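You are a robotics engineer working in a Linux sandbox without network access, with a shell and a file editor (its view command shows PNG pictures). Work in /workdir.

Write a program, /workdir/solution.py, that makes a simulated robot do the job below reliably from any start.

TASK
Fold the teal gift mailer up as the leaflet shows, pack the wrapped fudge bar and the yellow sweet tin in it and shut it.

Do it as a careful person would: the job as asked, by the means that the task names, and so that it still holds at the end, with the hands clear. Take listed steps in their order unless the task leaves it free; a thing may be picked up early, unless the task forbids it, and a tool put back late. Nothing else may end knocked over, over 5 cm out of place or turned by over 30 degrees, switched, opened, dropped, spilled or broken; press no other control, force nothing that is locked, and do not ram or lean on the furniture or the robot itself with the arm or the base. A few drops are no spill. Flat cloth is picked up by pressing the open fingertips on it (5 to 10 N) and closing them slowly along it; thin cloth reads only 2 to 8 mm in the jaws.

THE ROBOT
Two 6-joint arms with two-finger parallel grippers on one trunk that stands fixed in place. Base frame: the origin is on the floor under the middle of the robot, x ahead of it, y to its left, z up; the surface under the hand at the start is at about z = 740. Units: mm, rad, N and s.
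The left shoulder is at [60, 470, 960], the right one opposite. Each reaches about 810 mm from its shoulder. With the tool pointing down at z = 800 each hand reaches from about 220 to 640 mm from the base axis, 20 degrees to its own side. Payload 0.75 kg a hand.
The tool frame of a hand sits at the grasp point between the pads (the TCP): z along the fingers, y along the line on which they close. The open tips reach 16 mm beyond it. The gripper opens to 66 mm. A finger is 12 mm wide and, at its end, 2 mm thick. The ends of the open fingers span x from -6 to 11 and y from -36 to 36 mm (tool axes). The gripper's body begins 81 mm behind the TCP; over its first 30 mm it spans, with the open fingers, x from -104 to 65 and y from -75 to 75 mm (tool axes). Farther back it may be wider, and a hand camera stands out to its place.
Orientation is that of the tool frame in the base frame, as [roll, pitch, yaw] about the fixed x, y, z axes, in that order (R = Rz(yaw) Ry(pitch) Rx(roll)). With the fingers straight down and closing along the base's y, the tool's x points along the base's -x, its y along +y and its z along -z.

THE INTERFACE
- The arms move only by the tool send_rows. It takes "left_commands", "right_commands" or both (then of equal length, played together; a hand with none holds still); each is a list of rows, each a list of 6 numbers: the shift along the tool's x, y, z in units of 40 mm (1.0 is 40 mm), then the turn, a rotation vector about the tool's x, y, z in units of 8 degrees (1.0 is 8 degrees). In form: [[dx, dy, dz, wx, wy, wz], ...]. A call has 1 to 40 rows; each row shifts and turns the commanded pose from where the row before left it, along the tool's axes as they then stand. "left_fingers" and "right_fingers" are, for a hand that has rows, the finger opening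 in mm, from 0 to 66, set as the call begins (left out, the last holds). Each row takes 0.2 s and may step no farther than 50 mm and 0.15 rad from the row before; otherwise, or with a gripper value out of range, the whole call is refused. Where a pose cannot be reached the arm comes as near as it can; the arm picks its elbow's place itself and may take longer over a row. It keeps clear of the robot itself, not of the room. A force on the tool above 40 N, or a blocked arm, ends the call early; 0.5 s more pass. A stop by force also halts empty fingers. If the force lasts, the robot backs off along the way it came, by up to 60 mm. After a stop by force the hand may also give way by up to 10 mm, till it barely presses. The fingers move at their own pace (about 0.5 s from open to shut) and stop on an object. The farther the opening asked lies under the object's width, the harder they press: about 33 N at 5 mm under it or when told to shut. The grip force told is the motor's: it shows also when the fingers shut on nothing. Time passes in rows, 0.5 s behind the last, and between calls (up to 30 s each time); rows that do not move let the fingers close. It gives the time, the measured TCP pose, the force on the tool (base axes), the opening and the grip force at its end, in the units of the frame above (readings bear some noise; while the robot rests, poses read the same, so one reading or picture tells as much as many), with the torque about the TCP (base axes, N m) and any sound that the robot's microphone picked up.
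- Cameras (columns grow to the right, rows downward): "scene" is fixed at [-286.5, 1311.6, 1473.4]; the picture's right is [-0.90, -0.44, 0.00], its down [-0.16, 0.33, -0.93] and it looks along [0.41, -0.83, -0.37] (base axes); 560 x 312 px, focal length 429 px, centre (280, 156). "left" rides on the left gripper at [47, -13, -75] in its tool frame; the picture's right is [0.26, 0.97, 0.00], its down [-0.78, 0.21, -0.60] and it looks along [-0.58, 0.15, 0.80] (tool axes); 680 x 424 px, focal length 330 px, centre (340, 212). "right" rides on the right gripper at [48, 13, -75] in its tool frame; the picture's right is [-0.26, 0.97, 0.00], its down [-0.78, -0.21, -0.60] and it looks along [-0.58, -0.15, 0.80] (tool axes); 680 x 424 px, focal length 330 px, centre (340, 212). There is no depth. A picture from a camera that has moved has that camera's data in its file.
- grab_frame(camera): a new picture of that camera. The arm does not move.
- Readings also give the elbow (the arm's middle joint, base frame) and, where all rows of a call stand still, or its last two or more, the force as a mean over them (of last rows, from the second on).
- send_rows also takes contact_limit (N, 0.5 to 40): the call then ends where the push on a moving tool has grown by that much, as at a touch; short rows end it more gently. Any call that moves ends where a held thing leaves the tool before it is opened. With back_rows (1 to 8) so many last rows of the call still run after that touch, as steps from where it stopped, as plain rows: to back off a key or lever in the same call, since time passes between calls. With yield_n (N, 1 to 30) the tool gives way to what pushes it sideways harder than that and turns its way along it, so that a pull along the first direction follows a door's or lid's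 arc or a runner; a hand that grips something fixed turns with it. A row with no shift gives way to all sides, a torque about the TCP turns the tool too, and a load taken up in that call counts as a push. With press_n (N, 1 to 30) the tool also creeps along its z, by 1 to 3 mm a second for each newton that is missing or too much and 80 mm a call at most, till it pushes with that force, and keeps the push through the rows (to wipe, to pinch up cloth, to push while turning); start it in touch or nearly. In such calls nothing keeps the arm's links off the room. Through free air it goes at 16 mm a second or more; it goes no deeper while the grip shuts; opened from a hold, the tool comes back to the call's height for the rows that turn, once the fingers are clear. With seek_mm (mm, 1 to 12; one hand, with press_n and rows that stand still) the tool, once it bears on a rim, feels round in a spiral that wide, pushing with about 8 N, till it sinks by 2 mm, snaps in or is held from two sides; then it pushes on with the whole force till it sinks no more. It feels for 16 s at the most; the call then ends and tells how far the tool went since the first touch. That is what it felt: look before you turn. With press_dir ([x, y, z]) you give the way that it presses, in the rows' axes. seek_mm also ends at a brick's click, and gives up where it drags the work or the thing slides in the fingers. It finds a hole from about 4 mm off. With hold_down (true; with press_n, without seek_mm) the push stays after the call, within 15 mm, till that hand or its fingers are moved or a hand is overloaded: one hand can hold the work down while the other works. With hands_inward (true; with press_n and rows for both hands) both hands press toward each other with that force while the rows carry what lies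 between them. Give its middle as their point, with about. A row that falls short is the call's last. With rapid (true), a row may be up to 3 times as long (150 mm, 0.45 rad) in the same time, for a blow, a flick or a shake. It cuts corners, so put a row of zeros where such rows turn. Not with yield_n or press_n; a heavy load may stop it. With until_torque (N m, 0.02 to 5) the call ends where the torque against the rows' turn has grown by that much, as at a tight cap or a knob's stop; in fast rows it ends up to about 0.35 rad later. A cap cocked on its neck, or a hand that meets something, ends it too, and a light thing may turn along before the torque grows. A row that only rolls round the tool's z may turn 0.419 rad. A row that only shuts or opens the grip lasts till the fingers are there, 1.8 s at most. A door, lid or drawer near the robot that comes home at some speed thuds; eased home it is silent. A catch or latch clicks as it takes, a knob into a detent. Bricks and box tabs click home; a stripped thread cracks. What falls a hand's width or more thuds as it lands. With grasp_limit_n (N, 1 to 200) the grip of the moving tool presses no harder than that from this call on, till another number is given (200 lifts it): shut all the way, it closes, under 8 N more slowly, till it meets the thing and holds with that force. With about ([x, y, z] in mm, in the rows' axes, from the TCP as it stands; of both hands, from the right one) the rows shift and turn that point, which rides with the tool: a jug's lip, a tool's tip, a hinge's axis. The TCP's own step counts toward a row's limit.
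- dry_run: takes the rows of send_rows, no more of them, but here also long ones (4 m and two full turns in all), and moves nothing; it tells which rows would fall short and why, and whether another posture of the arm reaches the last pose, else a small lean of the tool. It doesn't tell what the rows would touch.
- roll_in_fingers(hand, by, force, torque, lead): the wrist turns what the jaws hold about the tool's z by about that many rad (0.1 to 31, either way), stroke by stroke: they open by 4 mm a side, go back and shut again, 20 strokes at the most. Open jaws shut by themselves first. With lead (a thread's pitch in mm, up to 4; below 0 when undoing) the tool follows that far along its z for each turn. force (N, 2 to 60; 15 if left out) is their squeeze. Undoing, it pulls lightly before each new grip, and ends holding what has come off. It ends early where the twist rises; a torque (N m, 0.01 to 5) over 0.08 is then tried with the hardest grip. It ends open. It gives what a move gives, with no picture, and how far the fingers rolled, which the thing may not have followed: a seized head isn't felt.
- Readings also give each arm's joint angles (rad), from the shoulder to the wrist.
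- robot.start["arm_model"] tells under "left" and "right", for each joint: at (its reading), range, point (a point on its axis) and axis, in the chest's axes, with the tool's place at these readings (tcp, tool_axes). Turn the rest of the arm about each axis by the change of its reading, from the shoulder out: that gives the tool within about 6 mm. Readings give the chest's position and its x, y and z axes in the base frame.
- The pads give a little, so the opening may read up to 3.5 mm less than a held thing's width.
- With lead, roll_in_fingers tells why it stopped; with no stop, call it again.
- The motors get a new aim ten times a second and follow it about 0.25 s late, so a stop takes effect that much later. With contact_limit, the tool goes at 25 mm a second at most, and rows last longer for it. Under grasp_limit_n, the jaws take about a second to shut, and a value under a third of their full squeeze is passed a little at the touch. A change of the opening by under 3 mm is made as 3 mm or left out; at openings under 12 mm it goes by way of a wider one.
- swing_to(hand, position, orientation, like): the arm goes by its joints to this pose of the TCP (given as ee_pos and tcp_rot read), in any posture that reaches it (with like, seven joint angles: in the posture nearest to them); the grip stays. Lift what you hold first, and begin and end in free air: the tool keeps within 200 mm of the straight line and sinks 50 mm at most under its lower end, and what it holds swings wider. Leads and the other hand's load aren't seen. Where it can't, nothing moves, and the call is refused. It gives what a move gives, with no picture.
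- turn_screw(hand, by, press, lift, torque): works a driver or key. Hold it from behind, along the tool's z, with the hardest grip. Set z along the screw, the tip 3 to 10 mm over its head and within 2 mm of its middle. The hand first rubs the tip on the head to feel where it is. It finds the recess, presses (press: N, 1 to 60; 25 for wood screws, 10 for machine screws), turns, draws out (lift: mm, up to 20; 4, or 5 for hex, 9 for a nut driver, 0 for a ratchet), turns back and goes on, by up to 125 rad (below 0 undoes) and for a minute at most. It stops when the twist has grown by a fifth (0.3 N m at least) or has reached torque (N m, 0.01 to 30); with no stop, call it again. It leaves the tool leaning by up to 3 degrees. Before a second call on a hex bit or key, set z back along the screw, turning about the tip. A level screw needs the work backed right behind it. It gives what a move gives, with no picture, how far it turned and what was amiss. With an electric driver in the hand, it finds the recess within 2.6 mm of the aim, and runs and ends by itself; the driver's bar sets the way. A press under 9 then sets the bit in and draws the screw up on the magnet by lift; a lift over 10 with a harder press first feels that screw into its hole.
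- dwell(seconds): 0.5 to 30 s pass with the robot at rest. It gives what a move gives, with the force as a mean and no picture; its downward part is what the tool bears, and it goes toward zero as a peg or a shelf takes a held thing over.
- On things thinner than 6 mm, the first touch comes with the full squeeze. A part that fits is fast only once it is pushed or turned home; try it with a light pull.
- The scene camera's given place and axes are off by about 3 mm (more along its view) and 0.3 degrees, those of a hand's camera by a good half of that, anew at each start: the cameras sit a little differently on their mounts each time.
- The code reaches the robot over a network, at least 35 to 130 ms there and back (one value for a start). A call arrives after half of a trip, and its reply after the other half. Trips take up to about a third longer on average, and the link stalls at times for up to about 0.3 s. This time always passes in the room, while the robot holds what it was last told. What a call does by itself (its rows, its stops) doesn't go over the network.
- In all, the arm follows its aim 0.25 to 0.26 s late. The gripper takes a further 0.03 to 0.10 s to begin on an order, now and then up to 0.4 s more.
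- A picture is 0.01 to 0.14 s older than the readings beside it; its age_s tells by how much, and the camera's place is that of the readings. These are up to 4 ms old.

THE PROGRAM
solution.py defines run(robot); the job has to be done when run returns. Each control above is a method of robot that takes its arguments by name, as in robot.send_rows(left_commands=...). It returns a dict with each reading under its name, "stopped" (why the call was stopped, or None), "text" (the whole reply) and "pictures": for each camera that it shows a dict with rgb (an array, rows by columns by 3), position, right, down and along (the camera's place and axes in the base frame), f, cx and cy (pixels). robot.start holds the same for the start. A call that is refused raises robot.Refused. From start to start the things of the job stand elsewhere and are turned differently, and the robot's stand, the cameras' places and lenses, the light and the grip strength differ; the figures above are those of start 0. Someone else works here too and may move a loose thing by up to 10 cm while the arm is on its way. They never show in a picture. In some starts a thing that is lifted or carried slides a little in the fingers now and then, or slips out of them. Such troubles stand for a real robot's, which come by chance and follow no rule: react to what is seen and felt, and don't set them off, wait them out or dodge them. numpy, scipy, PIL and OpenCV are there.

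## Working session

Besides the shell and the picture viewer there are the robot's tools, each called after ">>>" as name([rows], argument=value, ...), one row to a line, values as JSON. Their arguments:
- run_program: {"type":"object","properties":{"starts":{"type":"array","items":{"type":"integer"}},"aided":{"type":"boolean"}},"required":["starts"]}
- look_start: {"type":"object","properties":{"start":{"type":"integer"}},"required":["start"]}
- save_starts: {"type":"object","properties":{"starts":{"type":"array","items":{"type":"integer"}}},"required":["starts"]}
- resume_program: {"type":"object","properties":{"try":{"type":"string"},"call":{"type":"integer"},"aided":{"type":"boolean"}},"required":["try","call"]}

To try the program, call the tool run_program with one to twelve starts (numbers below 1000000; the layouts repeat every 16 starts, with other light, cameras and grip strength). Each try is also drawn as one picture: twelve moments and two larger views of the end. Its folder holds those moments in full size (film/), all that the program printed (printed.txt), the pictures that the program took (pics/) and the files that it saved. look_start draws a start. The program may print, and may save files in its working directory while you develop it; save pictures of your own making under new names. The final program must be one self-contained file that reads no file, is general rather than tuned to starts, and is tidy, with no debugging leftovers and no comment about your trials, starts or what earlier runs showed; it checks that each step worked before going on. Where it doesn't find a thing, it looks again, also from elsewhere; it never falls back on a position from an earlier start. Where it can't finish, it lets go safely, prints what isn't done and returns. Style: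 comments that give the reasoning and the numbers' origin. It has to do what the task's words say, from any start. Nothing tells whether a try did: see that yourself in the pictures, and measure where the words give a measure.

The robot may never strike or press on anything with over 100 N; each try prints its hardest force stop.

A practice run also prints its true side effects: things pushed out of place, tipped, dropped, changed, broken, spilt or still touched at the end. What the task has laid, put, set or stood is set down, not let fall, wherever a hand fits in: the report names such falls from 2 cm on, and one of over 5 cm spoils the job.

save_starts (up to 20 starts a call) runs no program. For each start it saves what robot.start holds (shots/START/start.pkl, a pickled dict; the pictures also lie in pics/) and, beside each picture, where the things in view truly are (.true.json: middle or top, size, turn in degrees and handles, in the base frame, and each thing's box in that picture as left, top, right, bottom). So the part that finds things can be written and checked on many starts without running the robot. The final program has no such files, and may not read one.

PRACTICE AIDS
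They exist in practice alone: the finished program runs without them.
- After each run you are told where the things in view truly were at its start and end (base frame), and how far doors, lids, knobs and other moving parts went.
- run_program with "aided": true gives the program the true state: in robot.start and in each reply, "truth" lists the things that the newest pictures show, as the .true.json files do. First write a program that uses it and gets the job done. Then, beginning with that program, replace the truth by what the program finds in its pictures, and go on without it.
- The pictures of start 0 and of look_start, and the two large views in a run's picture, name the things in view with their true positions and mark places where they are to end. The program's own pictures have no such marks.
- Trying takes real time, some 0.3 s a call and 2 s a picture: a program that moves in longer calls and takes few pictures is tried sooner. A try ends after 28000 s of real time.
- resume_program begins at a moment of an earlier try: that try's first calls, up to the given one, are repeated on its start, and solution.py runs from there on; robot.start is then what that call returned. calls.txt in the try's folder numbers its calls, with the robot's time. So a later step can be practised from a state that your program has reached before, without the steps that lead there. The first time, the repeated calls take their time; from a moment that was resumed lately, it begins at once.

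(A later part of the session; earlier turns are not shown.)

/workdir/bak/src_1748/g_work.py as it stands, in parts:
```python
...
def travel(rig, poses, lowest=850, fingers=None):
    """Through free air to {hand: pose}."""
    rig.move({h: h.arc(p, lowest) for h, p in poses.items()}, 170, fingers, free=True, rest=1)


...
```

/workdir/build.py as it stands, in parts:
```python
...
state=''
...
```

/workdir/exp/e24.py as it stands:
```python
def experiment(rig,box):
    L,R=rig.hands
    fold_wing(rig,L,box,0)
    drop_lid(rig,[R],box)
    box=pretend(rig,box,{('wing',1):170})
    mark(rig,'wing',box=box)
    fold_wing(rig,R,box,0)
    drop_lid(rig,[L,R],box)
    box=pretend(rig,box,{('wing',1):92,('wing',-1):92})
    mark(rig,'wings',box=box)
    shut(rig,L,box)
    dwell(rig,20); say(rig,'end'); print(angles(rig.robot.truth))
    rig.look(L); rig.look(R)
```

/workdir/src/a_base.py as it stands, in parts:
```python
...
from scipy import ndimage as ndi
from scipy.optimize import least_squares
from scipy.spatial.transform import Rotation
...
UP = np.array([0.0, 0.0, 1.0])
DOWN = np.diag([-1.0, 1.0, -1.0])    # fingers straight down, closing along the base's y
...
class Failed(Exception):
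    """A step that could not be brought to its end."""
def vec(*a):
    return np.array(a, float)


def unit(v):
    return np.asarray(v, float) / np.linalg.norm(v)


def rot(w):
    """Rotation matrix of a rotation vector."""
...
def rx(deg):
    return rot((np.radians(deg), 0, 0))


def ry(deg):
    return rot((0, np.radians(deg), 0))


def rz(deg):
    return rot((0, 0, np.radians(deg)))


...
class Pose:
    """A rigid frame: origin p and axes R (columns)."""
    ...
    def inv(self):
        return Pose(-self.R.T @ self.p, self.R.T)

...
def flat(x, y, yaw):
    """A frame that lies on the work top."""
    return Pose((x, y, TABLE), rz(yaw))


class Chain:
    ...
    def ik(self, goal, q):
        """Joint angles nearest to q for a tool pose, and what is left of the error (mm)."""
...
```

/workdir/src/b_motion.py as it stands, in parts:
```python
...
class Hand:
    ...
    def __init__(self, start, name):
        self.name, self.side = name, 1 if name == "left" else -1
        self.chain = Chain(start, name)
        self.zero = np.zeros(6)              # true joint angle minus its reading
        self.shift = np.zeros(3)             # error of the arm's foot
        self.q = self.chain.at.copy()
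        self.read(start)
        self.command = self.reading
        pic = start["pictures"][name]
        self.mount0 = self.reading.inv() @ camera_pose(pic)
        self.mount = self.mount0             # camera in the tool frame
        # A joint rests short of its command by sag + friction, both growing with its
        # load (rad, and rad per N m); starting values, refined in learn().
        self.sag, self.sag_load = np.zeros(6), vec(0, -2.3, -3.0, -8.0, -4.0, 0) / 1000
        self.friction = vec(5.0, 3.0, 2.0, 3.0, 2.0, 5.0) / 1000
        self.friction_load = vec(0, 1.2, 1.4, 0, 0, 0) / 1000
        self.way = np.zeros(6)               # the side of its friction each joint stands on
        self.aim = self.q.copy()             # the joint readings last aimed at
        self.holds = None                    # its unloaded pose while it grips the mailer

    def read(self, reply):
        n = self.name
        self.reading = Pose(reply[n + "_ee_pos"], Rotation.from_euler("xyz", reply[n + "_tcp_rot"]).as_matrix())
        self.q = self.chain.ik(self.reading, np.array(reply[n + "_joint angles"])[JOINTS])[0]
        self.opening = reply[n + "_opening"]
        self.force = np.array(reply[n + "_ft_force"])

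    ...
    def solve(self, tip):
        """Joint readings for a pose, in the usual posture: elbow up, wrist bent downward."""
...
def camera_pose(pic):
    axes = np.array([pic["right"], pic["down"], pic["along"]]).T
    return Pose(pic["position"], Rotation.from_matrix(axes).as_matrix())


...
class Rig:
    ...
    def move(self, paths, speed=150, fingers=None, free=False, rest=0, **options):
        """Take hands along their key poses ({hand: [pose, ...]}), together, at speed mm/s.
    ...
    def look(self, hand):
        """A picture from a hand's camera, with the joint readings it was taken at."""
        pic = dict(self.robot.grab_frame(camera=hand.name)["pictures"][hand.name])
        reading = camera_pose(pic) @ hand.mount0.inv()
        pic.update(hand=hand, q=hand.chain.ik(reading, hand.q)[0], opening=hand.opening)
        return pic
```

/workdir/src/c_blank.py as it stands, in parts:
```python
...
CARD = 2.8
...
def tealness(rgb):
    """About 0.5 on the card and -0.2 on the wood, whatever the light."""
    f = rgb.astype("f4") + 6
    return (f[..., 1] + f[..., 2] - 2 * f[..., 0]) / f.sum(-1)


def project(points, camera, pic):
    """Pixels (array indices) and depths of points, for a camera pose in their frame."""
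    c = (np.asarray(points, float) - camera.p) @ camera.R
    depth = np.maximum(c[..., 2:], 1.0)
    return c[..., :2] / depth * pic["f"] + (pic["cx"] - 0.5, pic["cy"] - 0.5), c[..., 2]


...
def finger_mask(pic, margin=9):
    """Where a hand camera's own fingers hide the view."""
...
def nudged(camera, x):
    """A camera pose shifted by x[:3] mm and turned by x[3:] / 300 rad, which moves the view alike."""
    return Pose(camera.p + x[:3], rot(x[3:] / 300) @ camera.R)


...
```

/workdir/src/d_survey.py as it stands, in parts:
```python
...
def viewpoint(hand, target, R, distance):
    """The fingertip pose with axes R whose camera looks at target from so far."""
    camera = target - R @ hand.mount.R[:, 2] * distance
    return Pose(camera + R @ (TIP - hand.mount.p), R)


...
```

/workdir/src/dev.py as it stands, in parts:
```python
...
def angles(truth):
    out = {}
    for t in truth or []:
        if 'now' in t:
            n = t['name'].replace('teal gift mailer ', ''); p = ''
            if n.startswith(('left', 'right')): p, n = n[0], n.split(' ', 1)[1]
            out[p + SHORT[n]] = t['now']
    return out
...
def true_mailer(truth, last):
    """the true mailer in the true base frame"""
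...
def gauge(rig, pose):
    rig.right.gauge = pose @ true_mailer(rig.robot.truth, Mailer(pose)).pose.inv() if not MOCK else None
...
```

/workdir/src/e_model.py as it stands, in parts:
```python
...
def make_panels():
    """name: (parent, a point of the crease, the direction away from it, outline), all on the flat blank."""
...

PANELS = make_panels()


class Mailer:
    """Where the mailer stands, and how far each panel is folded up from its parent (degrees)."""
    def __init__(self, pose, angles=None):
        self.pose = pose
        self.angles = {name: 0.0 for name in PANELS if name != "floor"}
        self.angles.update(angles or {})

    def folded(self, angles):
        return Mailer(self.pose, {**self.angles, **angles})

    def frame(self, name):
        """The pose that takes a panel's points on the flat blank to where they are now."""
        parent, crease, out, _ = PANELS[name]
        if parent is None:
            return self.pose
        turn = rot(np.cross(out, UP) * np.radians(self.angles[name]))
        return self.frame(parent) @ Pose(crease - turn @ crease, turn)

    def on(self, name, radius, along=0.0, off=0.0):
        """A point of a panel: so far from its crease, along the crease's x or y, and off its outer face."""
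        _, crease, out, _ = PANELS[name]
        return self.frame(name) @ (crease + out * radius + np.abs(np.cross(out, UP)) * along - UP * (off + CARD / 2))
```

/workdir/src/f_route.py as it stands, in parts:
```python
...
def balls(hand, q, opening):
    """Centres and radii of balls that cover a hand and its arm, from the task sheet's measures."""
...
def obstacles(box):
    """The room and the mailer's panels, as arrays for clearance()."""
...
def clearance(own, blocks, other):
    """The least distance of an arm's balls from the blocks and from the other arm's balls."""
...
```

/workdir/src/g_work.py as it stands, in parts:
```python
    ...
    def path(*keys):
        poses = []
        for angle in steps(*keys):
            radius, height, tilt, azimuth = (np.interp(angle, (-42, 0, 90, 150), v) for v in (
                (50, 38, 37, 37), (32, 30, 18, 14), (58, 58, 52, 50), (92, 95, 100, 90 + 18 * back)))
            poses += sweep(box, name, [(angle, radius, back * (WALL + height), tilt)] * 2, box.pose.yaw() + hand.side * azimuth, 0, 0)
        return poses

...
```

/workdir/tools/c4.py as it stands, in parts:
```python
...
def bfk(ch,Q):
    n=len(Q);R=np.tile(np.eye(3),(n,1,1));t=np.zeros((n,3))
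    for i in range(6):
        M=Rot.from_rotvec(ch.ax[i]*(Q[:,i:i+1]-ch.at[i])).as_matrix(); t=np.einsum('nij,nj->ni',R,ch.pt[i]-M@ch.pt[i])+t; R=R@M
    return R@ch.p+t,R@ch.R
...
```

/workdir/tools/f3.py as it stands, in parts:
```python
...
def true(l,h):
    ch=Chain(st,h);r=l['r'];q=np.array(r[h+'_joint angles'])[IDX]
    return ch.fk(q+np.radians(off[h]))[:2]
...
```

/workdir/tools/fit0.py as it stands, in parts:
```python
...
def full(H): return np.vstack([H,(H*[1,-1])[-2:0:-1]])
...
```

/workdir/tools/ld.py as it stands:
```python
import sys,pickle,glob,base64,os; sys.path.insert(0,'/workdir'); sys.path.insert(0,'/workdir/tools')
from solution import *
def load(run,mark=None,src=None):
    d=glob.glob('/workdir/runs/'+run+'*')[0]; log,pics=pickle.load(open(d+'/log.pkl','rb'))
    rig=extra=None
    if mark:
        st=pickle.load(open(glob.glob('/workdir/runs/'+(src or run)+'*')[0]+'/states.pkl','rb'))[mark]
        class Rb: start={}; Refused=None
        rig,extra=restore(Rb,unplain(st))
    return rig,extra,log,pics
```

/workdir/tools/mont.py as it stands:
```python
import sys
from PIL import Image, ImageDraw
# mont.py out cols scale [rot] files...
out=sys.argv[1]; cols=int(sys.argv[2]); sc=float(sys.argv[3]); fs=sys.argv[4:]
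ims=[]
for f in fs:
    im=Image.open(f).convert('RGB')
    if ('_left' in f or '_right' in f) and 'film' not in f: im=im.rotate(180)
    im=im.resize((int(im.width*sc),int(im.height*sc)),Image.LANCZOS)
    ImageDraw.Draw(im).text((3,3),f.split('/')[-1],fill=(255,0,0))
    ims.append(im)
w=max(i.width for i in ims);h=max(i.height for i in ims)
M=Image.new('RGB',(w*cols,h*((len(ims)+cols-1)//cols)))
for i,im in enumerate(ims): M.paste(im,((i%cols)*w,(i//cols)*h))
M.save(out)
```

```bash
cd /workdir; for i in 8 13 14 15 16 17 18 19 20; do echo "# e$i"; cat exp/e$i.py; done; ls runs
```

```text
# e8
def carry(rig, box, goal, spots, lean=25):
    keys=lambda h,p,z: Pose(p@(*spots[h],CARD+z), leaning(h.side*110,lean))
    travel(rig,{h:keys(h,box.pose,60) for h in spots},TABLE+80,{h:0 for h in spots})
    press(rig,{h:keys(h,box.pose,0) for h in spots},0,5)
    say(rig,'pressed',box.pose,list(spots))
    rig.move({h:[keys(h,box.pose.toward(goal,u),-5) for u in np.linspace(0,1,20)] for h in spots},60)
    say(rig,'carried',goal,list(spots))
    let_go(rig,list(spots),60)
    box.pose=goal
def shift_thing(rig,thing,to,width,limit):
    L=rig.left
    g=lambda p,z: Pose(p@(0,0,z),p.R@ry(0)@DOWN)
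    travel(rig,{L:g(thing,60)},TABLE+70,{L:66})
    rig.place({L:g(thing,4)},60)
    rig.grip({L:0},8,grasp_limit_n=limit); print(L.opening,rig.reply['left_grip_force'])
    rig.move({L:[g(thing,15),g(to,15)]},120)
    rig.move({L:g(to,4)},30)
    rig.grip({L:66},3,grasp_limit_n=200)
    rig.move({L:g(to,70)},100)
def view(rig,hand,box,target,az,dist=260,tilt=0):
    travel(rig,{hand:viewpoint(hand,box.pose@target,leaning(az,tilt),dist)},TABLE+90)
    rig.look(hand); return cheat(rig,box)
def experiment(rig):
    L,R=rig.hands
    box=survey(rig); travel(rig,{L:parked(L)})
    travel(rig,{R:overlook(R,box@(30,0,0),330)}); rig.look(R)
    gauge(rig,box); box=Mailer(box); mark(rig,'cal',box=box)
    travel(rig,{R:parked(R)})
    shift_thing(rig,true_thing(rig,'tin'),flat(550,320,0),46,15)
    shift_thing(rig,true_thing(rig,'fudge'),flat(265,310,0),36,4)
    mark(rig,'cleared',box=box)
    travel(rig,{L:parked(L)})
    carry(rig,box,flat(390,-50,5),{R:(0,0)},15)
    travel(rig,{R:Pose(box.pose@(-60,-110,80),leaning(-110,25))})
    box=cheat(rig,box)
    for i in range(3):
        carry(rig,box,flat(390,-30,90),{L:(90,110),R:(-90,-110)})
        travel(rig,{L:parked(L)})
        box=view(rig,R,box,(0,0,0),-130,300,-15); print(box.pose.p,box.pose.yaw())
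        if abs(box.pose.yaw()-90)<8: break
    mark(rig,'turned',box=box)
    travel(rig,{R:parked(R)})
    hold=Pose(box.pose@(32,0,CARD),leaning(box.pose.yaw(),40))
    travel(rig,{L:hold.moved(UP*60)},TABLE+80)
    press(rig,{L:hold},60)
    box=view(rig,R,box,(-60,0,0),-100,260,0); say(rig,'held',box.pose,[L])
    mark(rig,'held',box=box)
    lift_edge(rig,R,box,'front',HEIGHT,22)
    rig.look(R)
    mark(rig,'lifted',box=box)
# e13
def experiment(rig,box):
    L,R=rig.hands
    travel(rig,{R:parked(R)})
    shift_thing(rig,true_thing(rig,'fudge'),flat(255,295,-90),36,3)
    shift_thing(rig,true_thing(rig,'tin'),flat(335,310,-90),46,15)
    travel(rig,{L:parked(L)})
    carry(rig,box,flat(410,-40,10),{R:(30,0)},15)
    box=view(rig,R,box,(0,0,0),-130,300,-15)
    for i in range(3):
        carry(rig,box,flat(420,-30,75),{L:(90,110),R:(-90,-110)})
        travel(rig,{L:parked(L)})
        box=view(rig,R,box,(0,0,0),-130,300,-15); print(box.pose.p,box.pose.yaw())
        if abs(box.pose.yaw()-75)<6: break
    mark(rig,'site',box=box)
    curl(rig,L,box,'tuck',54.3,0)
    box=cheat(rig,box)
    mark(rig,'tuck',box=box)
    raise_back(rig,box)
    mark(rig,'back',box=box)
# e14
def experiment(rig,box):
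    L,R=rig.hands
    for _ in range(3):
        ok=curl(rig,L,box,'tuck',54.3,0)
        box=cheat(rig,box)
        if ok: break
    mark(rig,'tuck',box=box)
    raise_back(rig,box)
    box=cheat(rig,box)
    mark(rig,'raised',box=box)
    crease_back(rig,box)
    mark(rig,'back',box=box)
# e15
def experiment(rig,box):
    L,R=rig.hands
    box=cheat(rig,box)
    for _ in range(3):
        ok=curl(rig,R,box,'front',52,0,27)
        box=cheat(rig,box)
        if ok: break
    mark(rig,'curled',box=box)
    crease_back(rig,box)
    box=cheat(rig,box)
    if MOCK: box=box.folded({'back':84})
    travel(rig,{L:Pose((330,230,900),leaning(100,20))},TABLE+100)
    mark(rig,'back',box=box)
    raise_front(rig,box)
    box=cheat(rig,box)
    if MOCK: box=box.folded({'front':84})
    mark(rig,'front',box=box)
    travel(rig,{L:parked(L)},TABLE+100)
    grip=turn_box(rig,R,box,flat(400,-20,0))
    rig.look(L)
    mark(rig,'turned',box=box,grip=grip)
# e16
def experiment(rig,box):
    L,R=rig.hands
    box=cheat(rig,box)
    raise_front(rig,box)
    box=cheat(rig,box)
    if MOCK: rig.box=box=box.folded({'front':84})
    mark(rig,'front',box=box)
    travel(rig,{L:parked(L)})
    grip=turn_box(rig,R,box,flat(400,-20,0))
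    rig.look(L)
    mark(rig,'turned',box=box,grip=grip)
# e17
def experiment(rig,box):
    L,R=rig.hands
    box=cheat(rig,box)
    rig.place({R:front_grip(R,box.folded({'front':87}))},30,within=2)
    stand_back(rig,L,box)
    box=cheat(rig,box)
    raise_side(rig,L,box)
    box=cheat(rig,box)
    if MOCK: rig.box=box=box.folded({('outer',1):55})
    mark(rig,'side',box=box)
    roll_side(rig,L,box)
    mark(rig,'rolled',box=box)
# e18
def experiment(rig,box):
    L,R=rig.hands
    box=cheat(rig,box)
    roll_side(rig,L,box)
    box=cheat(rig,box)
    if MOCK: rig.box=box=box.folded({('outer',1):90,('top',1):90,('inner',1):90})
    press_top(rig,L,box)
    rig.move({R:R.tip()},30)
    drop_front(rig,R)
    travel(rig,{R:parked(R)}); box=cheat(rig,box); say(rig,'free',box.pose)
    mark(rig,'left',box=box)
    turn_box(rig,L,box,flat(380,75,0))
    box=cheat(rig,box)
    for wall in ('front','back'):
        fold_ear(rig,R,box,wall)
        box=cheat(rig,box)
        if MOCK: rig.box=box=box.folded({(wall+' ear',-1):77})
    mark(rig,'ears',box=box)
    raise_side(rig,R,box)
    box=cheat(rig,box)
    if MOCK: rig.box=box=box.folded({('outer',-1):45})
    mark(rig,'side',box=box)
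    roll_side(rig,R,box)
    box=cheat(rig,box)
    press_top(rig,R,box)
    mark(rig,'rolled',box=box)
# e19
def experiment(rig,box):
    L,R=rig.hands
    box=cheat(rig,box); L.holds=None; R.holds=R.goal()
    drop_front(rig,R)
    travel(rig,{R:parked(R)}); box=cheat(rig,box); say(rig,'free',box.pose)
    take_front(rig,L,box)
    carry_box(rig,L,box,flat(408,92,0))
    box=cheat(rig,box)
    for wall in ('front','back'):
        fold_ear(rig,R,box,wall)
        box=cheat(rig,box)
        if MOCK: rig.box=box=box.folded({(wall+' ear',-1):77})
    mark(rig,'ears',box=box)
    stand_back(rig,R,box)
    box=cheat(rig,box)
    raise_side(rig,R,box)
    box=cheat(rig,box)
    if MOCK: rig.box=box=box.folded({('outer',-1):55})
    mark(rig,'side',box=box)
    carry_box(rig,L,box,flat(390,0,0))
    box=cheat(rig,box)
    roll_side(rig,R,box)
    box=cheat(rig,box)
    if MOCK: rig.box=box=box.folded({('outer',-1):90,('top',-1):90,('inner',-1):90})
    press_top(rig,R,box)
    mark(rig,'rolled',box=box)
# e20
def experiment(rig,box):
    L,R=rig.hands
    box=cheat(rig,box); L.command=L.reading; L.aim=L.q.copy(); L.way*=0
    if MOCK: L.command=L.chain.fk(L.aim)
    box=hand_over(rig,R,box,flat(400,-20,0))
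    raise_side(rig,L,box)
    box=pretend(rig,box,{('outer',1):55})
    roll_side(rig,L,box)
    mark(rig,'roll',box=box)
    lock_side(rig,L,box)
    box=pretend(rig,box,{('outer',1):90,('top',1):90,('inner',1):90})
    press_top(rig,L,box)
    mark(rig,'walls',box=box)
    if not MOCK and box.angles['top',1]<74: return
    travel(rig,{L:Pose((330,300,900),across(L,box,0,45))}); carry_box(rig,R,box,flat(368,95,-6)); box=cheat(rig,box)
    open_lid(rig,L,box)
    box=pretend(rig,box,{'lid':-28})
    drop_front(rig,R); travel(rig,{R:parked(R)})
    travel(rig,{L:overlook(L,vec(300,290,TABLE),300)}); rig.look(L)
    mark(rig,'open',box=box)
    tin,fudge=true_thing(rig,'tin'),true_thing(rig,'fudge')
    box=cheat(rig,box)
    pack(rig,L,box,tin,46,15,4,-30,20,1)
    box=cheat(rig,box)
    pack(rig,L,box,fudge,36,3,-4,20,-9,4)
    box=cheat(rig,box)
    rig.look(L)
    mark(rig,'packed',box=box)
    take_lid(rig,R,box)
    box=cheat(rig,box)
    fold_tuck(rig,L,box)
    box=pretend(rig,box,{'tuck':83})
    mark(rig,'tuck',box=box)
    fold_wing(rig,L,box)
    drop_lid(rig,[R],box)
    box=pretend(rig,box,{('wing',1):170})
    mark(rig,'wing',box=box)
    fold_wing(rig,R,box,0)
    drop_lid(rig,[L,R],box)
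    box=pretend(rig,box,{('wing',1):92,('wing',-1):92})
    mark(rig,'wings',box=box)
    shut(rig,L,box)
    dwell(rig,10); say(rig,'end')
002_start1
003_start5
004_start3
004_start8
004_start9
005_start3
006_start3
007_start8
008_start8
009_start8
010_start8
011_start8
012_start8
013_start8
014_start8
015_start13
016_start13
017_start13
018_start13
019_start13
020_start13
021_start13
022_start13
023_start13
024_start13
025_start13
026_start13
027_start13
028_start13
029_start13
030_start13
031_start13
032_start13
033_start13
034_start13
035_start13
036_start13
037_start13
038_start13
039_start13
040_start13
041_start13
042_start13
043_start13
044_start13
045_start13
046_start13
047_start13
048_start13
049_start13
```

```bash
cd /workdir; for r in 03{0..9} 04{0..9}; do echo $r $(ls runs/${r}_*/pics 2>/dev/null | grep png); done; python3 tools/mont.py /tmp/m.png 2 1 runs/033_start13/pics/*.png runs/046_start13/pics/*.png runs/029_start13/pics/*right.png | head
```

```text
030 109_right.png
031 110_right.png
032
033 224_left.png
034 226_left.png
035 227_left.png
036 227_left.png
037
038
039
040
041
042
043 372_left.png 396_left.png
044 375_left.png 397_left.png
045
046 376_left.png 398_left.png
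047 460_left.png 461_right.png
048 378_left.png 401_left.png
049 467_left.png 468_right.png
```

View /tmp/m.png

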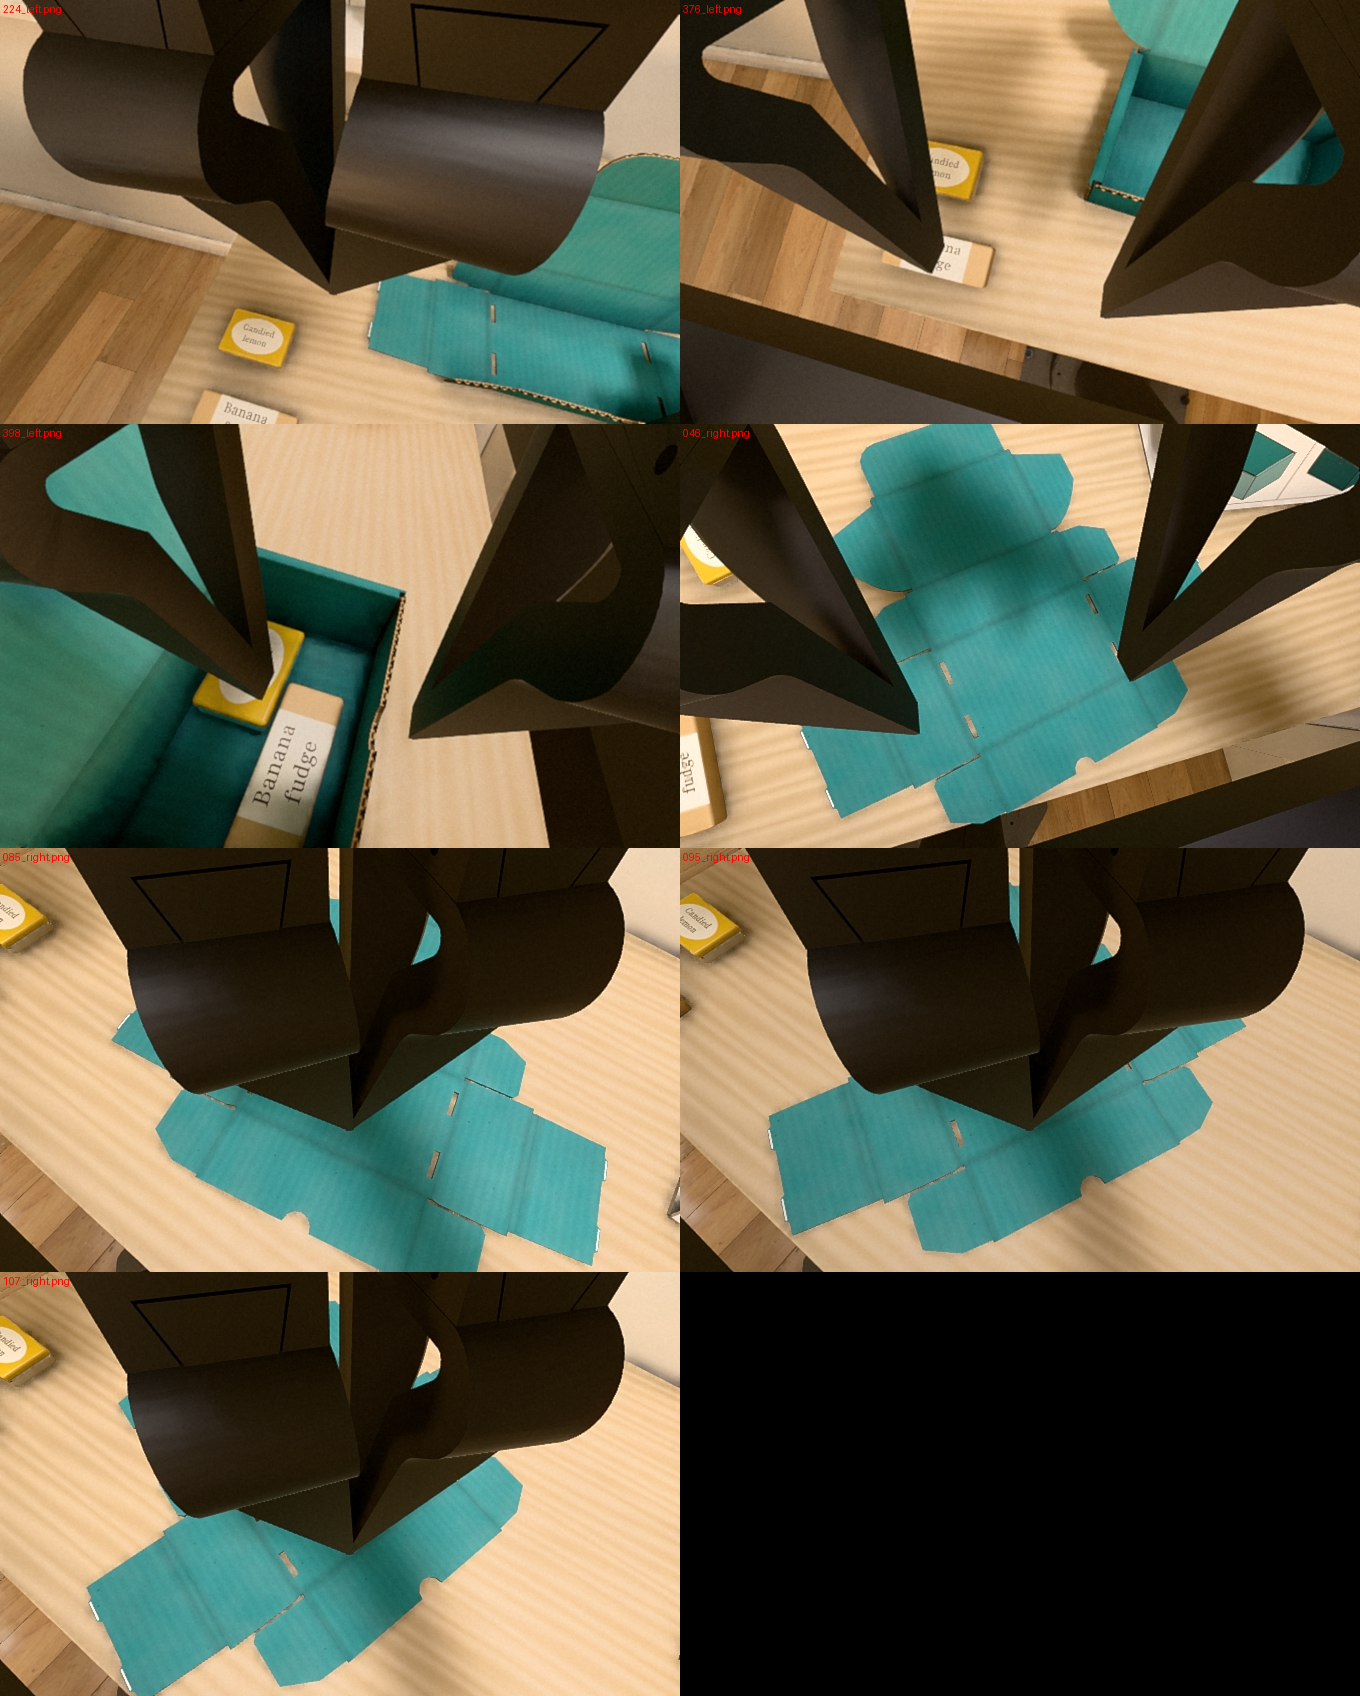

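```bash
cd /workdir; python3 tools/mont.py /tmp/m.png 4 0.55 $(for i in $(seq 0 15); do echo shots/$i/pics/000_left.png; done); python3 - <<'E'
import json
for i in range(16):
    t=json.load(open(f'/workdir/shots/{i}/pics/000_scene.true.json'))['things']
    print(i,[(x['name'][-6:],x['centre'][:2],x['yaw'],x.get('size')) for x in t if x['name'] in('teal gift mailer','wrapped fudge bar','yellow sweet tin')])
E
```

```text
0 [('mailer', [428.0, -168.0], -125.0, [176.0, 107.0, 3.0]), ('ge bar', [351.0, 206.0], 28.0, [96.0, 36.0, 18.0]), ('et tin', [446.0, 108.0], 41.0, [70.0, 46.0, 18.0])]
1 [('mailer', [369.0, -182.0], -90.0, [176.0, 107.0, 3.0]), ('ge bar', [335.0, 141.0], -12.0, [96.0, 36.0, 18.0]), ('et tin', [522.0, 36.0], -20.0, [70.0, 46.0, 18.0])]
2 [('mailer', [305.0, -172.0], -62.0, [176.0, 107.0, 3.0]), ('ge bar', [311.0, 168.0], -29.0, [96.0, 36.0, 18.0]), ('et tin', [553.0, 108.0], 19.0, [70.0, 46.0, 18.0])]
3 [('mailer', [379.0, -180.0], -81.0, [176.0, 107.0, 3.0]), ('ge bar', [359.0, 131.0], -33.0, [96.0, 36.0, 18.0]), ('et tin', [540.0, 78.0], 23.0, [70.0, 46.0, 18.0])]
4 [('mailer', [272.0, -151.0], -93.0, [176.0, 107.0, 3.0]), ('ge bar', [307.0, 142.0], 5.0, [96.0, 36.0, 18.0]), ('et tin', [496.0, 116.0], 43.0, [70.0, 46.0, 18.0])]
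5 [('mailer', [304.0, -176.0], -82.0, [176.0, 107.0, 3.0]), ('ge bar', [360.0, 157.0], -10.0, [96.0, 36.0, 18.0]), ('et tin', [486.0, 172.0], 43.0, [70.0, 46.0, 18.0])]
6 [('mailer', [368.0, -170.0], -88.0, [176.0, 107.0, 3.0]), ('ge bar', [337.0, 178.0], -28.0, [96.0, 36.0, 18.0]), ('et tin', [469.0, 84.0], 2.0, [70.0, 46.0, 18.0])]
7 [('mailer', [349.0, -185.0], -93.0, [176.0, 107.0, 3.0]), ('ge bar', [279.0, 118.0], 13.0, [96.0, 36.0, 18.0]), ('et tin', [489.0, 167.0], 29.0, [70.0, 46.0, 18.0])]
8 [('mailer', [327.0, -101.0], -84.0, [176.0, 107.0, 3.0]), ('ge bar', [305.0, 221.0], -18.0, [96.0, 36.0, 18.0]), ('et tin', [497.0, 180.0], -5.0, [70.0, 46.0, 18.0])]
9 [('mailer', [316.0, -120.0], -73.0, [176.0, 107.0, 3.0]), ('ge bar', [336.0, 177.0], 16.0, [96.0, 36.0, 18.0]), ('et tin', [525.0, 184.0], 1.0, [70.0, 46.0, 18.0])]
10 [('mailer', [269.0, -87.0], -93.0, [176.0, 107.0, 3.0]), ('ge bar', [333.0, 211.0], 22.0, [96.0, 36.0, 18.0]), ('et tin', [429.0, 111.0], 6.0, [70.0, 46.0, 18.0])]
11 [('mailer', [287.0, -144.0], -103.0, [176.0, 107.0, 3.0]), ('ge bar', [329.0, 167.0], 12.0, [96.0, 36.0, 18.0]), ('et tin', [569.0, 105.0], -5.0, [70.0, 46.0, 18.0])]
12 [('mailer', [349.0, -175.0], -76.0, [176.0, 107.0, 3.0]), ('ge bar', [269.0, 102.0], 1.0, [96.0, 36.0, 18.0]), ('et tin', [557.0, 113.0], -1.0, [70.0, 46.0, 18.0])]
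13 [('mailer', [327.0, -157.0], -77.0, [176.0, 107.0, 3.0]), ('ge bar', [303.0, 149.0], 3.0, [96.0, 36.0, 18.0]), ('et tin', [497.0, 104.0], 19.0, [70.0, 46.0, 18.0])]
14 [('mailer', [359.0, -160.0], -118.0, [176.0, 107.0, 3.0]), ('ge bar', [295.0, 117.0], 13.0, [96.0, 36.0, 18.0]), ('et tin', [490.0, 188.0], -11.0, [70.0, 46.0, 18.0])]
15 [('mailer', [388.0, -135.0], -111.0, [176.0, 107.0, 3.0]), ('ge bar', [275.0, 212.0], -3.0, [96.0, 36.0, 18.0]), ('et tin', [561.0, 72.0], -17.0, [70.0, 46.0, 18.0])]
```

View /tmp/m.png

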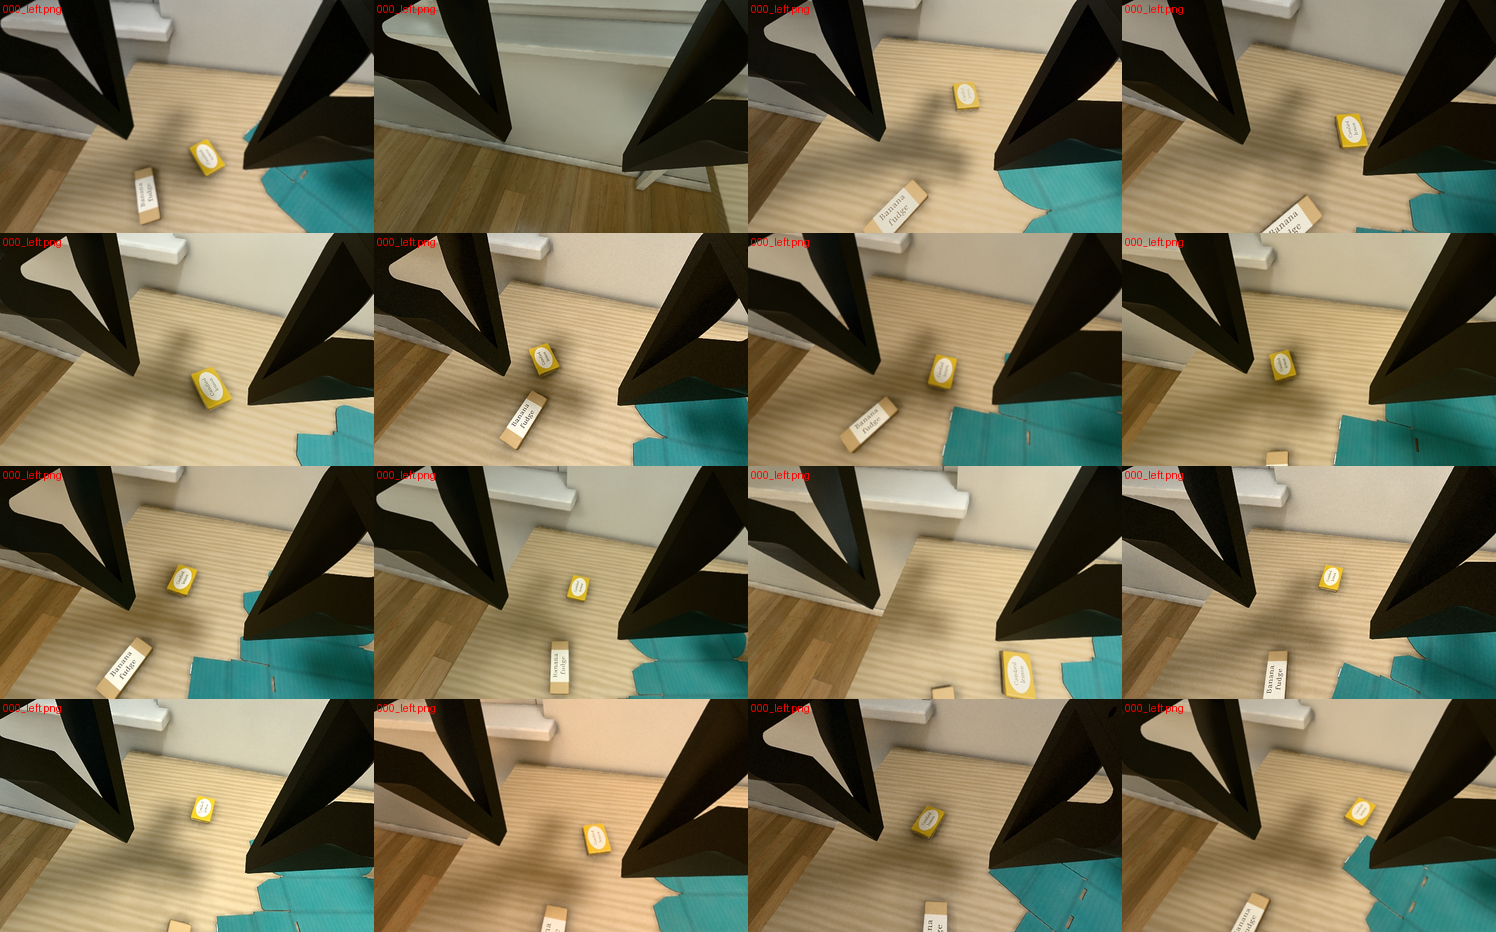

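```bash
cd /workdir; python3 - <<'E'
s=open('src/e_model.py').read()
a=s.index("    def frame(self, name):"); b=s.index("    def on(self")
s=s[:a]+'''    def frame(self, name):
        """The pose that takes a panel's points on the flat blank to where they are now."""
        parent = PANELS[name][0]
        return self.frame(parent) @ self.hinge(name) if parent else self.pose

    def frames(self):
        """The frames of all panels, as arrays of origins and of axes."""
        found = {"floor": self.pose}
        for name in HINGES:
            found[name] = found[PANELS[name][0]] @ self.hinge(name)
        return np.array([f.p for f in found.values()]), np.array([f.R for f in found.values()])

    def hinge(self, name):
        _, crease, out, _ = PANELS[name]
        turn = rot(vec(out[1], -out[0], 0) * np.radians(self.angles[name]))
        return Pose(crease - turn @ crease, turn)

'''+s[b:]
s=s.replace('PANELS = make_panels()\n','PANELS = make_panels()\nHINGES = list(PANELS)[1:]\n')
s=s.replace('''        self.angles = {name: 0.0 for name in PANELS if name != "floor"}''','''        self.angles = dict.fromkeys(HINGES, 0.0)''')
open('src/e_model.py','w').write(s)
E
mv src/g_work.py src/k_work.py; mv src/h_close.py src/l_close.py
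cat > src/g_sight.py <<'E'


# ---------------------------------------------------------------- seeing the half-folded mailer
# The hinged model is laid over a picture and moved till its outline lies on the teal card's.
# Its state is x, y, yaw and the angle of each hinge.

def panel_rims(step=4.0):
    """Points along all panels' outlines, the outward direction at each, and its panel's number."""
    rows = []
    for k, (_, _, _, outline) in enumerate(PANELS.values()):
        turn = np.sign(np.cross(outline, np.roll(outline, -1, 0))[:, 2].sum())
        for a, b in zip(outline, np.roll(outline, -1, 0)):
            along = unit(b - a)
            rows += [(*a + along * u, *np.cross(along, UP) * turn, k) for u in np.arange(2, np.linalg.norm(b - a) - 1.9, step)]
    rows = np.array(rows)
    return rows[:, :3], rows[:, 3:6], rows[:, 6].astype(int)


def carried_by(name):
    return [name] + carried_by(PANELS[name][0]) if name else []


RIM, RIM_OUT, RIM_PANEL = panel_rims()
CORNERS = np.vstack([panel[3] for panel in PANELS.values()])
CORNER_PANEL = np.repeat(np.arange(len(PANELS)), [len(panel[3]) for panel in PANELS.values()])
CREASE, CREASE_AXIS = np.array([(crease, np.cross(out, UP)) for _, crease, out, _ in PANELS.values()]).swapaxes(0, 1)
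MOVES = np.array([[hinge in carried_by(name) for hinge in HINGES] for name in PANELS])
CAMERA_SPREAD = np.full(6, 1.0)      # what calibration leaves of a camera's error, in the units of nudged()


def state_of(box):
    return np.r_[box.pose.p[:2], box.pose.yaw(), [box.angles[name] for name in HINGES]]


def mailer_of(x):
    return Mailer(flat(*x[:3]), dict(zip(HINGES, x[3:])))


def on_faces(points, panel, frames, eye):
    """Where points of the blank's middle plane lie on the face that their panel turns to the eye."""
    p, R = frames
    side = np.sign(((eye - p) * R[:, :, 2]).sum(1) - CARD / 2)
    return np.einsum("nij,nj->ni", R[panel], points) + (p + R[:, :, 2] * side[:, None] * CARD / 2)[panel]


def at_pixels(image, uv, outside=0):
    return cv2.remap(image, np.atleast_2d(uv.astype("f4")).reshape(len(uv), -1, 2), None, cv2.INTER_LINEAR,
                     borderValue=outside).reshape(uv.shape[:-1] + image.shape[2:])


class View:
    """What a camera sees, or would see, from one pose; both grippers hide part of it."""

    def __init__(self, pic, camera, fingers, other):
        self.pic, self.camera, self.hidden = pic, camera, fingers.astype("u1")
        centres, radii = other
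        for uv, depth, radius in zip(*project(centres, camera, pic), radii):
            if depth > radius:
                cv2.circle(self.hidden, uv.astype(int).tolist(), int(pic["f"] * (radius + 4) / depth), 1, -1)

    def develop(self):
        """Sort the picture into card, clearly not card, and too dark or hidden to tell."""
        self.soft = cv2.GaussianBlur(self.pic["rgb"].astype("f4"), (0, 0), 0.9)
        teal, bright, seen = tealness(self.soft), self.soft.max(-1), self.hidden == 0
        self.card, self.clear = (teal > 0.22) & (bright > 22) & seen, (teal < 0.04) & (bright > 50) & seen
        self.votes = cv2.resize(self.clear.astype("f4") - self.card, None, fx=0.25, fy=0.25, interpolation=cv2.INTER_AREA)
        return self

    def shadow(self, frames, camera, shrink=1):
        """The pixels that the model covers."""
        uv = project(on_faces(CORNERS, CORNER_PANEL, frames, camera.p), camera, self.pic)[0]
        uv = np.clip(((uv + 0.5) / shrink - 0.5) * 16, -1e5, 1e5).astype("i4")
        mask = np.zeros(np.array(self.hidden.shape) // shrink, "u1")
        for k in range(len(PANELS)):
            cv2.fillPoly(mask, [uv[CORNER_PANEL == k]], 1, shift=4)
        return mask

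    def mismatch(self, frames):
        """Pixels of background under the model, less those of card."""
        return 16 * float(self.votes[self.shadow(frames, self.camera, 4) > 0].sum())

    def outline(self, frames, camera):
        """The rim points on the model's outline: pixel, outward direction, and how far each
        moves that way for a unit of each number of the state and of the camera's nudge."""
        p, R = frames
        points = on_faces(RIM, RIM_PANEL, frames, camera.p)
        outward = np.einsum("nij,nj->ni", R[RIM_PANEL], RIM_OUT)
        uv, depth = project(points, camera, self.pic)
        along = project(points + np.cross(outward, R[RIM_PANEL, :, 2]), camera, self.pic)[0] - uv
        across = along[:, ::-1] * (1, -1) / np.maximum(np.linalg.norm(along, axis=1), 1e-6)[:, None]
        across *= np.sign(((project(points + outward, camera, self.pic)[0] - uv) * across).sum(1))[:, None]
        line = uv[:, None] + across[:, None] * vec(-4, -2, 2.5, 5)[:, None]
        keep = (at_pixels(self.shadow(frames, camera), line) == (1, 1, 0, 0)).all(1)
        keep &= ~at_pixels(self.hidden, line, 1).any(1) & (depth > 50)
        points, uv, depth, across, panel = (a[keep] for a in (points, uv, depth, across, RIM_PANEL))
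        middle = (self.pic["cx"], self.pic["cy"])
        pull = np.c_[across * self.pic["f"], -(across * (uv - middle)).sum(1)] @ camera.R.T / depth[:, None]
        moment = np.cross(points, pull)
        axes, creases = np.einsum("nij,nj->ni", R, CREASE_AXIS), np.einsum("nij,nj->ni", R, CREASE) + p
        axes[0], creases[0] = UP, p[0]
        turns = np.radians(moment @ axes.T + pull @ np.cross(creases, axes).T) * np.c_[np.ones(len(panel)), MOVES[panel]]
        return uv, across, np.c_[pull[:, :2], turns], -np.c_[pull, np.cross(points - camera.p, pull) / 300]

    def offsets(self, uv, across, reach):
        """How far outward from each pixel the card truly ends; nan where no end is seen within reach."""
        steps = np.arange(-reach - 3, reach + 3.01, 0.5)
        grid = uv[:, None] + across[:, None] * steps[:, None]
        line = at_pixels(self.soft, grid)
        teal, colour = tealness(line), line[..., 1:].mean(-1) - line[..., 0]
        fall = colour[:, 4:-8] - colour[:, 8:-4]
        ends = (teal[:, :-12] > 0.2) & (teal[:, 12:] < 0.06) & (at_pixels(self.hidden, grid, 1)[:, 12:] == 0)
        peak = ends & (fall >= np.roll(fall, 1, 1)) & (fall > np.roll(fall, -1, 1)) & (fall > 10)
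        peak[:, [0, -1]] = False
        best = np.argmin(np.where(peak, np.abs(steps[6:-6]) - fall / 40, np.inf), 1)
        return np.where(peak.any(1), steps[6:-6][best], np.nan)


def refine(views, x, prior, spread, reaches):
    """Gauss-Newton steps that lay the outline on the edges seen. Returns the state, the cameras and its spread."""
    size, x = len(x), np.r_[x, np.zeros(6 * len(views))]
    prior, spread = np.r_[prior, np.zeros(6 * len(views))], np.r_[spread, np.tile(CAMERA_SPREAD, len(views))]
    for reach in reaches:
        frames, knowledge, pull = mailer_of(x).frames(), np.diag(spread ** -2), (prior - x) / spread ** 2
        for i, view in enumerate(views):
            own = np.r_[:size, size + 6 * i:size + 6 * i + 6]
            uv, across, by_state, by_camera = view.outline(frames, nudged(view.camera, x[own[size:]]))
            off = view.offsets(uv, across, reach) if len(uv) else np.zeros(0)
            jac, off = np.c_[by_state, by_camera][np.isfinite(off)], off[np.isfinite(off)]
            # errors along one edge go together, so each point counts as 2.5 px; far ones count less
            weight = 1 / 2.5 ** 2 / (1 + (3 * off / reach) ** 2)
            knowledge[np.ix_(own, own)] += jac.T * weight @ jac
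            pull[own] += jac.T * weight @ off
        x = x + np.linalg.solve(knowledge, pull)
    cameras = [nudged(view.camera, nudge) for view, nudge in zip(views, x[size:].reshape(-1, 6))]
    return x[:size], cameras, np.linalg.inv(knowledge)[:size, :size]


def unexplained(views, x, cameras):
    """The share of pixels that speak against a state, leaving out a seam of 3 px along its outline."""
    frames, seam, wrong, right = mailer_of(x).frames(), np.ones((7, 7), "u1"), 0, 1
    for view, camera in zip(views, cameras):
        mask = view.shadow(frames, camera)
        labels = ndi.label(view.card)[0]
        joined = np.isin(labels, np.unique(labels[mask > 0])) & view.card       # not the leaflet's drawings
        solid = cv2.morphologyEx(view.clear.astype("u1"), cv2.MORPH_OPEN, seam)    # nor cut edges and slots
        wrong += (cv2.erode(mask, seam) & solid).sum() + (joined & (cv2.dilate(mask, seam) == 0)).sum()
        right += (view.card & (mask > 0)).sum()
    return wrong / (wrong + right)


def fit_mailer(views, guesses, spread):
    """The state that best explains the views, from guesses at it; the first is the likeliest."""
    def cost(x):
        frames = mailer_of(x).frames()
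        return sum(view.mismatch(frames) for view in views) + 20 * (((x - guesses[0]) / spread) ** 2).sum()

    def descend(x):
        for size in (16, 8, 4):
            for k in np.flatnonzero(spread > 4).tolist() * 2:
                x = min((x + np.eye(len(x))[k] * size * u * (0.4 if k == 2 else 1) for u in (0, -1, 1)), key=cost)
        return x

    def polish(x):
        x, cameras, doubt = refine(views, x, x if np.hypot(*(x - guesses[0])[:2]) > 40 else guesses[0], spread, (12, 12, 8, 6, 4, 3, 3))
        return unexplained(views, x, cameras), x, doubt

    best = polish(guesses[0])
    if best[0] > 0.004:
        best = min([best] + [polish(descend(x)) for x in guesses], key=lambda found: found[0] + 0.002 * (found is not best))
    if best[0] > 0.03:                 # someone may have moved it
        shifts = np.mgrid[-120:121:30, -120:121:30, -40:41:20].reshape(3, -1).T
        seeds = sorted((guesses[0] + np.pad(d, (0, len(HINGES))) for d in shifts),
                       key=lambda x: sum(view.mismatch(mailer_of(x).frames()) for view in views))
        best = min([best] + [polish(descend(x)) for x in seeds[:3]], key=lambda found: found[0])
    return best


def best_view(rig, hands, box, doubt, wanted, tried):
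    """The hand and pose whose picture would leave the least doubt about the wanted numbers of the state."""
    frames, blocks, options = box.frames(), obstacles(box), []
    corners = on_faces(CORNERS, CORNER_PANEL, frames, box.pose.p)
    target = (corners.min(0) + corners.max(0)) / 2
    for hand in hands:
        other = rig.other(hand)
        other = balls(other, other.aim, other.opening)
        pic = dict(hand.lens, hand=hand, opening=66)
        fingers = finger_mask(pic)
        for yaw in np.arange(-100, 41, 35) * hand.side:
            for pitch, roll in (-15, 0), (10, -25), (10, 25), (10, 0), (35, 0):
                pose = viewpoint(hand, target, rz(yaw) @ ry(pitch) @ rx(roll) @ DOWN, 310)
                pose.p[0] = max(pose.p[0], 215)
                q, err = hand.solve(pose)
                if err > 0.5 or min(q[2], q[4]) < 0.35 or clearance(balls(hand, q, 66), blocks, other) < 25:
                    continue
                camera = hand.camera(q)
                if any(np.linalg.norm(camera.p - view.camera.p) < 60 for view in tried):
                    continue
                jac = np.hstack(View(pic, camera, fingers, other).outline(frames, camera)[2:]) / 2.5
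                knowledge = jac.T @ jac + block_diag(np.linalg.inv(doubt), np.diag(CAMERA_SPREAD ** -2))
                left = np.diag(np.linalg.inv(knowledge))[wanted]
                options.append((np.log(left + 0.5).sum() + np.abs(q - hand.aim).max() / 4, hand, pose))
    return min(options, key=lambda option: option[0])[1:] if options else (None, None)


def take_view(rig, hand):
    other, pic = rig.other(hand), rig.look(hand)
    return View(pic, hand.camera(pic["q"]), finger_mask(pic), balls(other, other.q, other.opening)).develop()


def inspect(rig, expected=None, hands=None):
    """Look at the mailer after a step that should have brought some panels to the expected angles."""
    expected, before = expected or {}, state_of(rig.box)
    rig.box = rig.box.folded(expected)
    guess, changed = state_of(rig.box), [3 + HINGES.index(name) for name in expected]
    spread = np.r_[15, 15, 8, np.where(guess[3:] == 0, 0.3, 3)]
    spread[changed] = 15
    guesses = [guess, (guess + before) / 2, before] if expected else [guess]
    hands = [hand for hand in hands or rig.hands if not hand.holds]
    views, doubt = [], np.diag(spread ** 2)
    for count in range(1, 5):
        hand, pose = best_view(rig, hands, rig.box, doubt, [0, 1, 2] + changed, views)
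        if hand is None:
            break
        travel(rig, {hand: pose}, {hand: 66})
        rig.move({hand: pose}, rest=1)
        views.append(take_view(rig, hand))
        wrong, x, doubt = fit_mailer(views, guesses, spread)
        sure = np.sqrt(np.diag(doubt))
        x, wrong = seen(rig, views, guesses, spread, x, wrong, sure)
        if wrong < 0.03:
            rig.box = mailer_of(x)
            if sure[:3].max() < 2.5 and (sure[changed] < 5).all() or count > 1:
                return rig.box
        else:
            doubt = np.diag(spread ** 2)
    raise Failed("the mailer could not be made out")
E
python3 - <<'E'
import re
s=open('/workdir/src/a_base.py').read()
s=s.replace("from scipy.optimize","from scipy.linalg import block_diag\nfrom scipy.optimize")
open('/workdir/src/a_base.py','w').write(s)
s=open('/workdir/src/b_motion.py').read()
s=s.replace('''        self.mount0 = self.reading''','''        self.lens = {key: pic[key] for key in ("f", "cx", "cy", "rgb")}
        self.mount0 = self.reading''')
open('/workdir/src/b_motion.py','w').write(s)
E
cat > /tmp/t.py <<'E'
import sys; sys.path.insert(0,'/workdir/tools')
from ld import *
import time
rig,extra,log,pics=load('046','packed')
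out=[]
for run,mk,k in (('046','packed',1),('046','open',0),('033','turned',0),('049','wings',1)):
    rig,extra,log,pics=load(run,mk)
    n,name,pic,truth=pics[k]; hand=getattr(rig,name)
    for nn,nm,r in log:
        if nn<=n and 'left_ee_pos' in r:
            for h in rig.hands: h.read(r)
    pic=dict(pic); reading=camera_pose(pic)@hand.mount0.inv(); pic.update(hand=hand,q=hand.chain.ik(reading,hand.q)[0],opening=hand.opening)
    other=rig.other(hand)
    v=View(pic,hand.camera(pic['q']),finger_mask(pic),balls(other,other.q,other.opening)).develop()
    m=true_mailer(truth,extra['box']); m.pose=rig.right.gauge@m.pose; x0=state_of(m)
    t=time.time(); g=x0+np.r_[5,-6,3,np.zeros(16)]; wrong,x,doubt=fit_mailer([v],[g],np.r_[15,15,8,np.where(x0[3:]==0,.3,3)])
    print(run,round(wrong,4),round(time.time()-t,2),(x-x0).round(1),np.sqrt(np.diag(doubt))[:3])
    im=pic['rgb'].copy(); im[v.hidden>0]//=2
    uv,ac,_,_=v.outline(mailer_of(x).frames(),v.camera)
    fr=mailer_of(x).frames(); c=project(on_faces(CORNERS,CORNER_PANEL,fr,v.camera.p),v.camera,pic)[0]
    for j in range(17): cv2.polylines(im,[(c[CORNER_PANEL==j]*16).astype('i4')],True,(255,255,255),1,cv2.LINE_AA,4)
    for p in uv: cv2.circle(im,tuple(p.round().astype(int).tolist()),1,(255,0,0),-1)
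    out.append(im[::-1,::-1])
from PIL import Image
Image.fromarray(np.vstack([np.hstack(out[:2]),np.hstack(out[2:])])).save('/tmp/m.png')
E
./build.py exp/e24.py; python3 /tmp/t.py
```

```text
046 0.1785 0.34 [ 2.6  2.3  0.1 -1.2  0.   0.   0.   0.   0.   0.   0.   0.   0.  -1.  -0.   0.   0.   0.   0. ] [1.6 2.  0.4]
046 0.0 0.02 [ 1.6  1.4 -0.   0.   1.7  0.1  0.   0.1 -0.   0.   0.1  0.   0.2  0.   0.   0.   0.   0.   0. ] [1.8 1.5 0.7]
033 0.0 0.02 [ 9.2  2.2  2.   0.3  0.   0.   0.  -3.2 -0.  -0.   1.2  0.   0.   0.   0.   0.   0.   0.   0. ] [1.9 1.9 0.4]
049 0.0 0.06 [-1.1  1.5  0.2  0.   1.  -3.3  0.   0.   0.   0.   0.   0.   0.   0.4 -0.   0.   0.   0.   0. ] [1.6 1.6 0.5]
```

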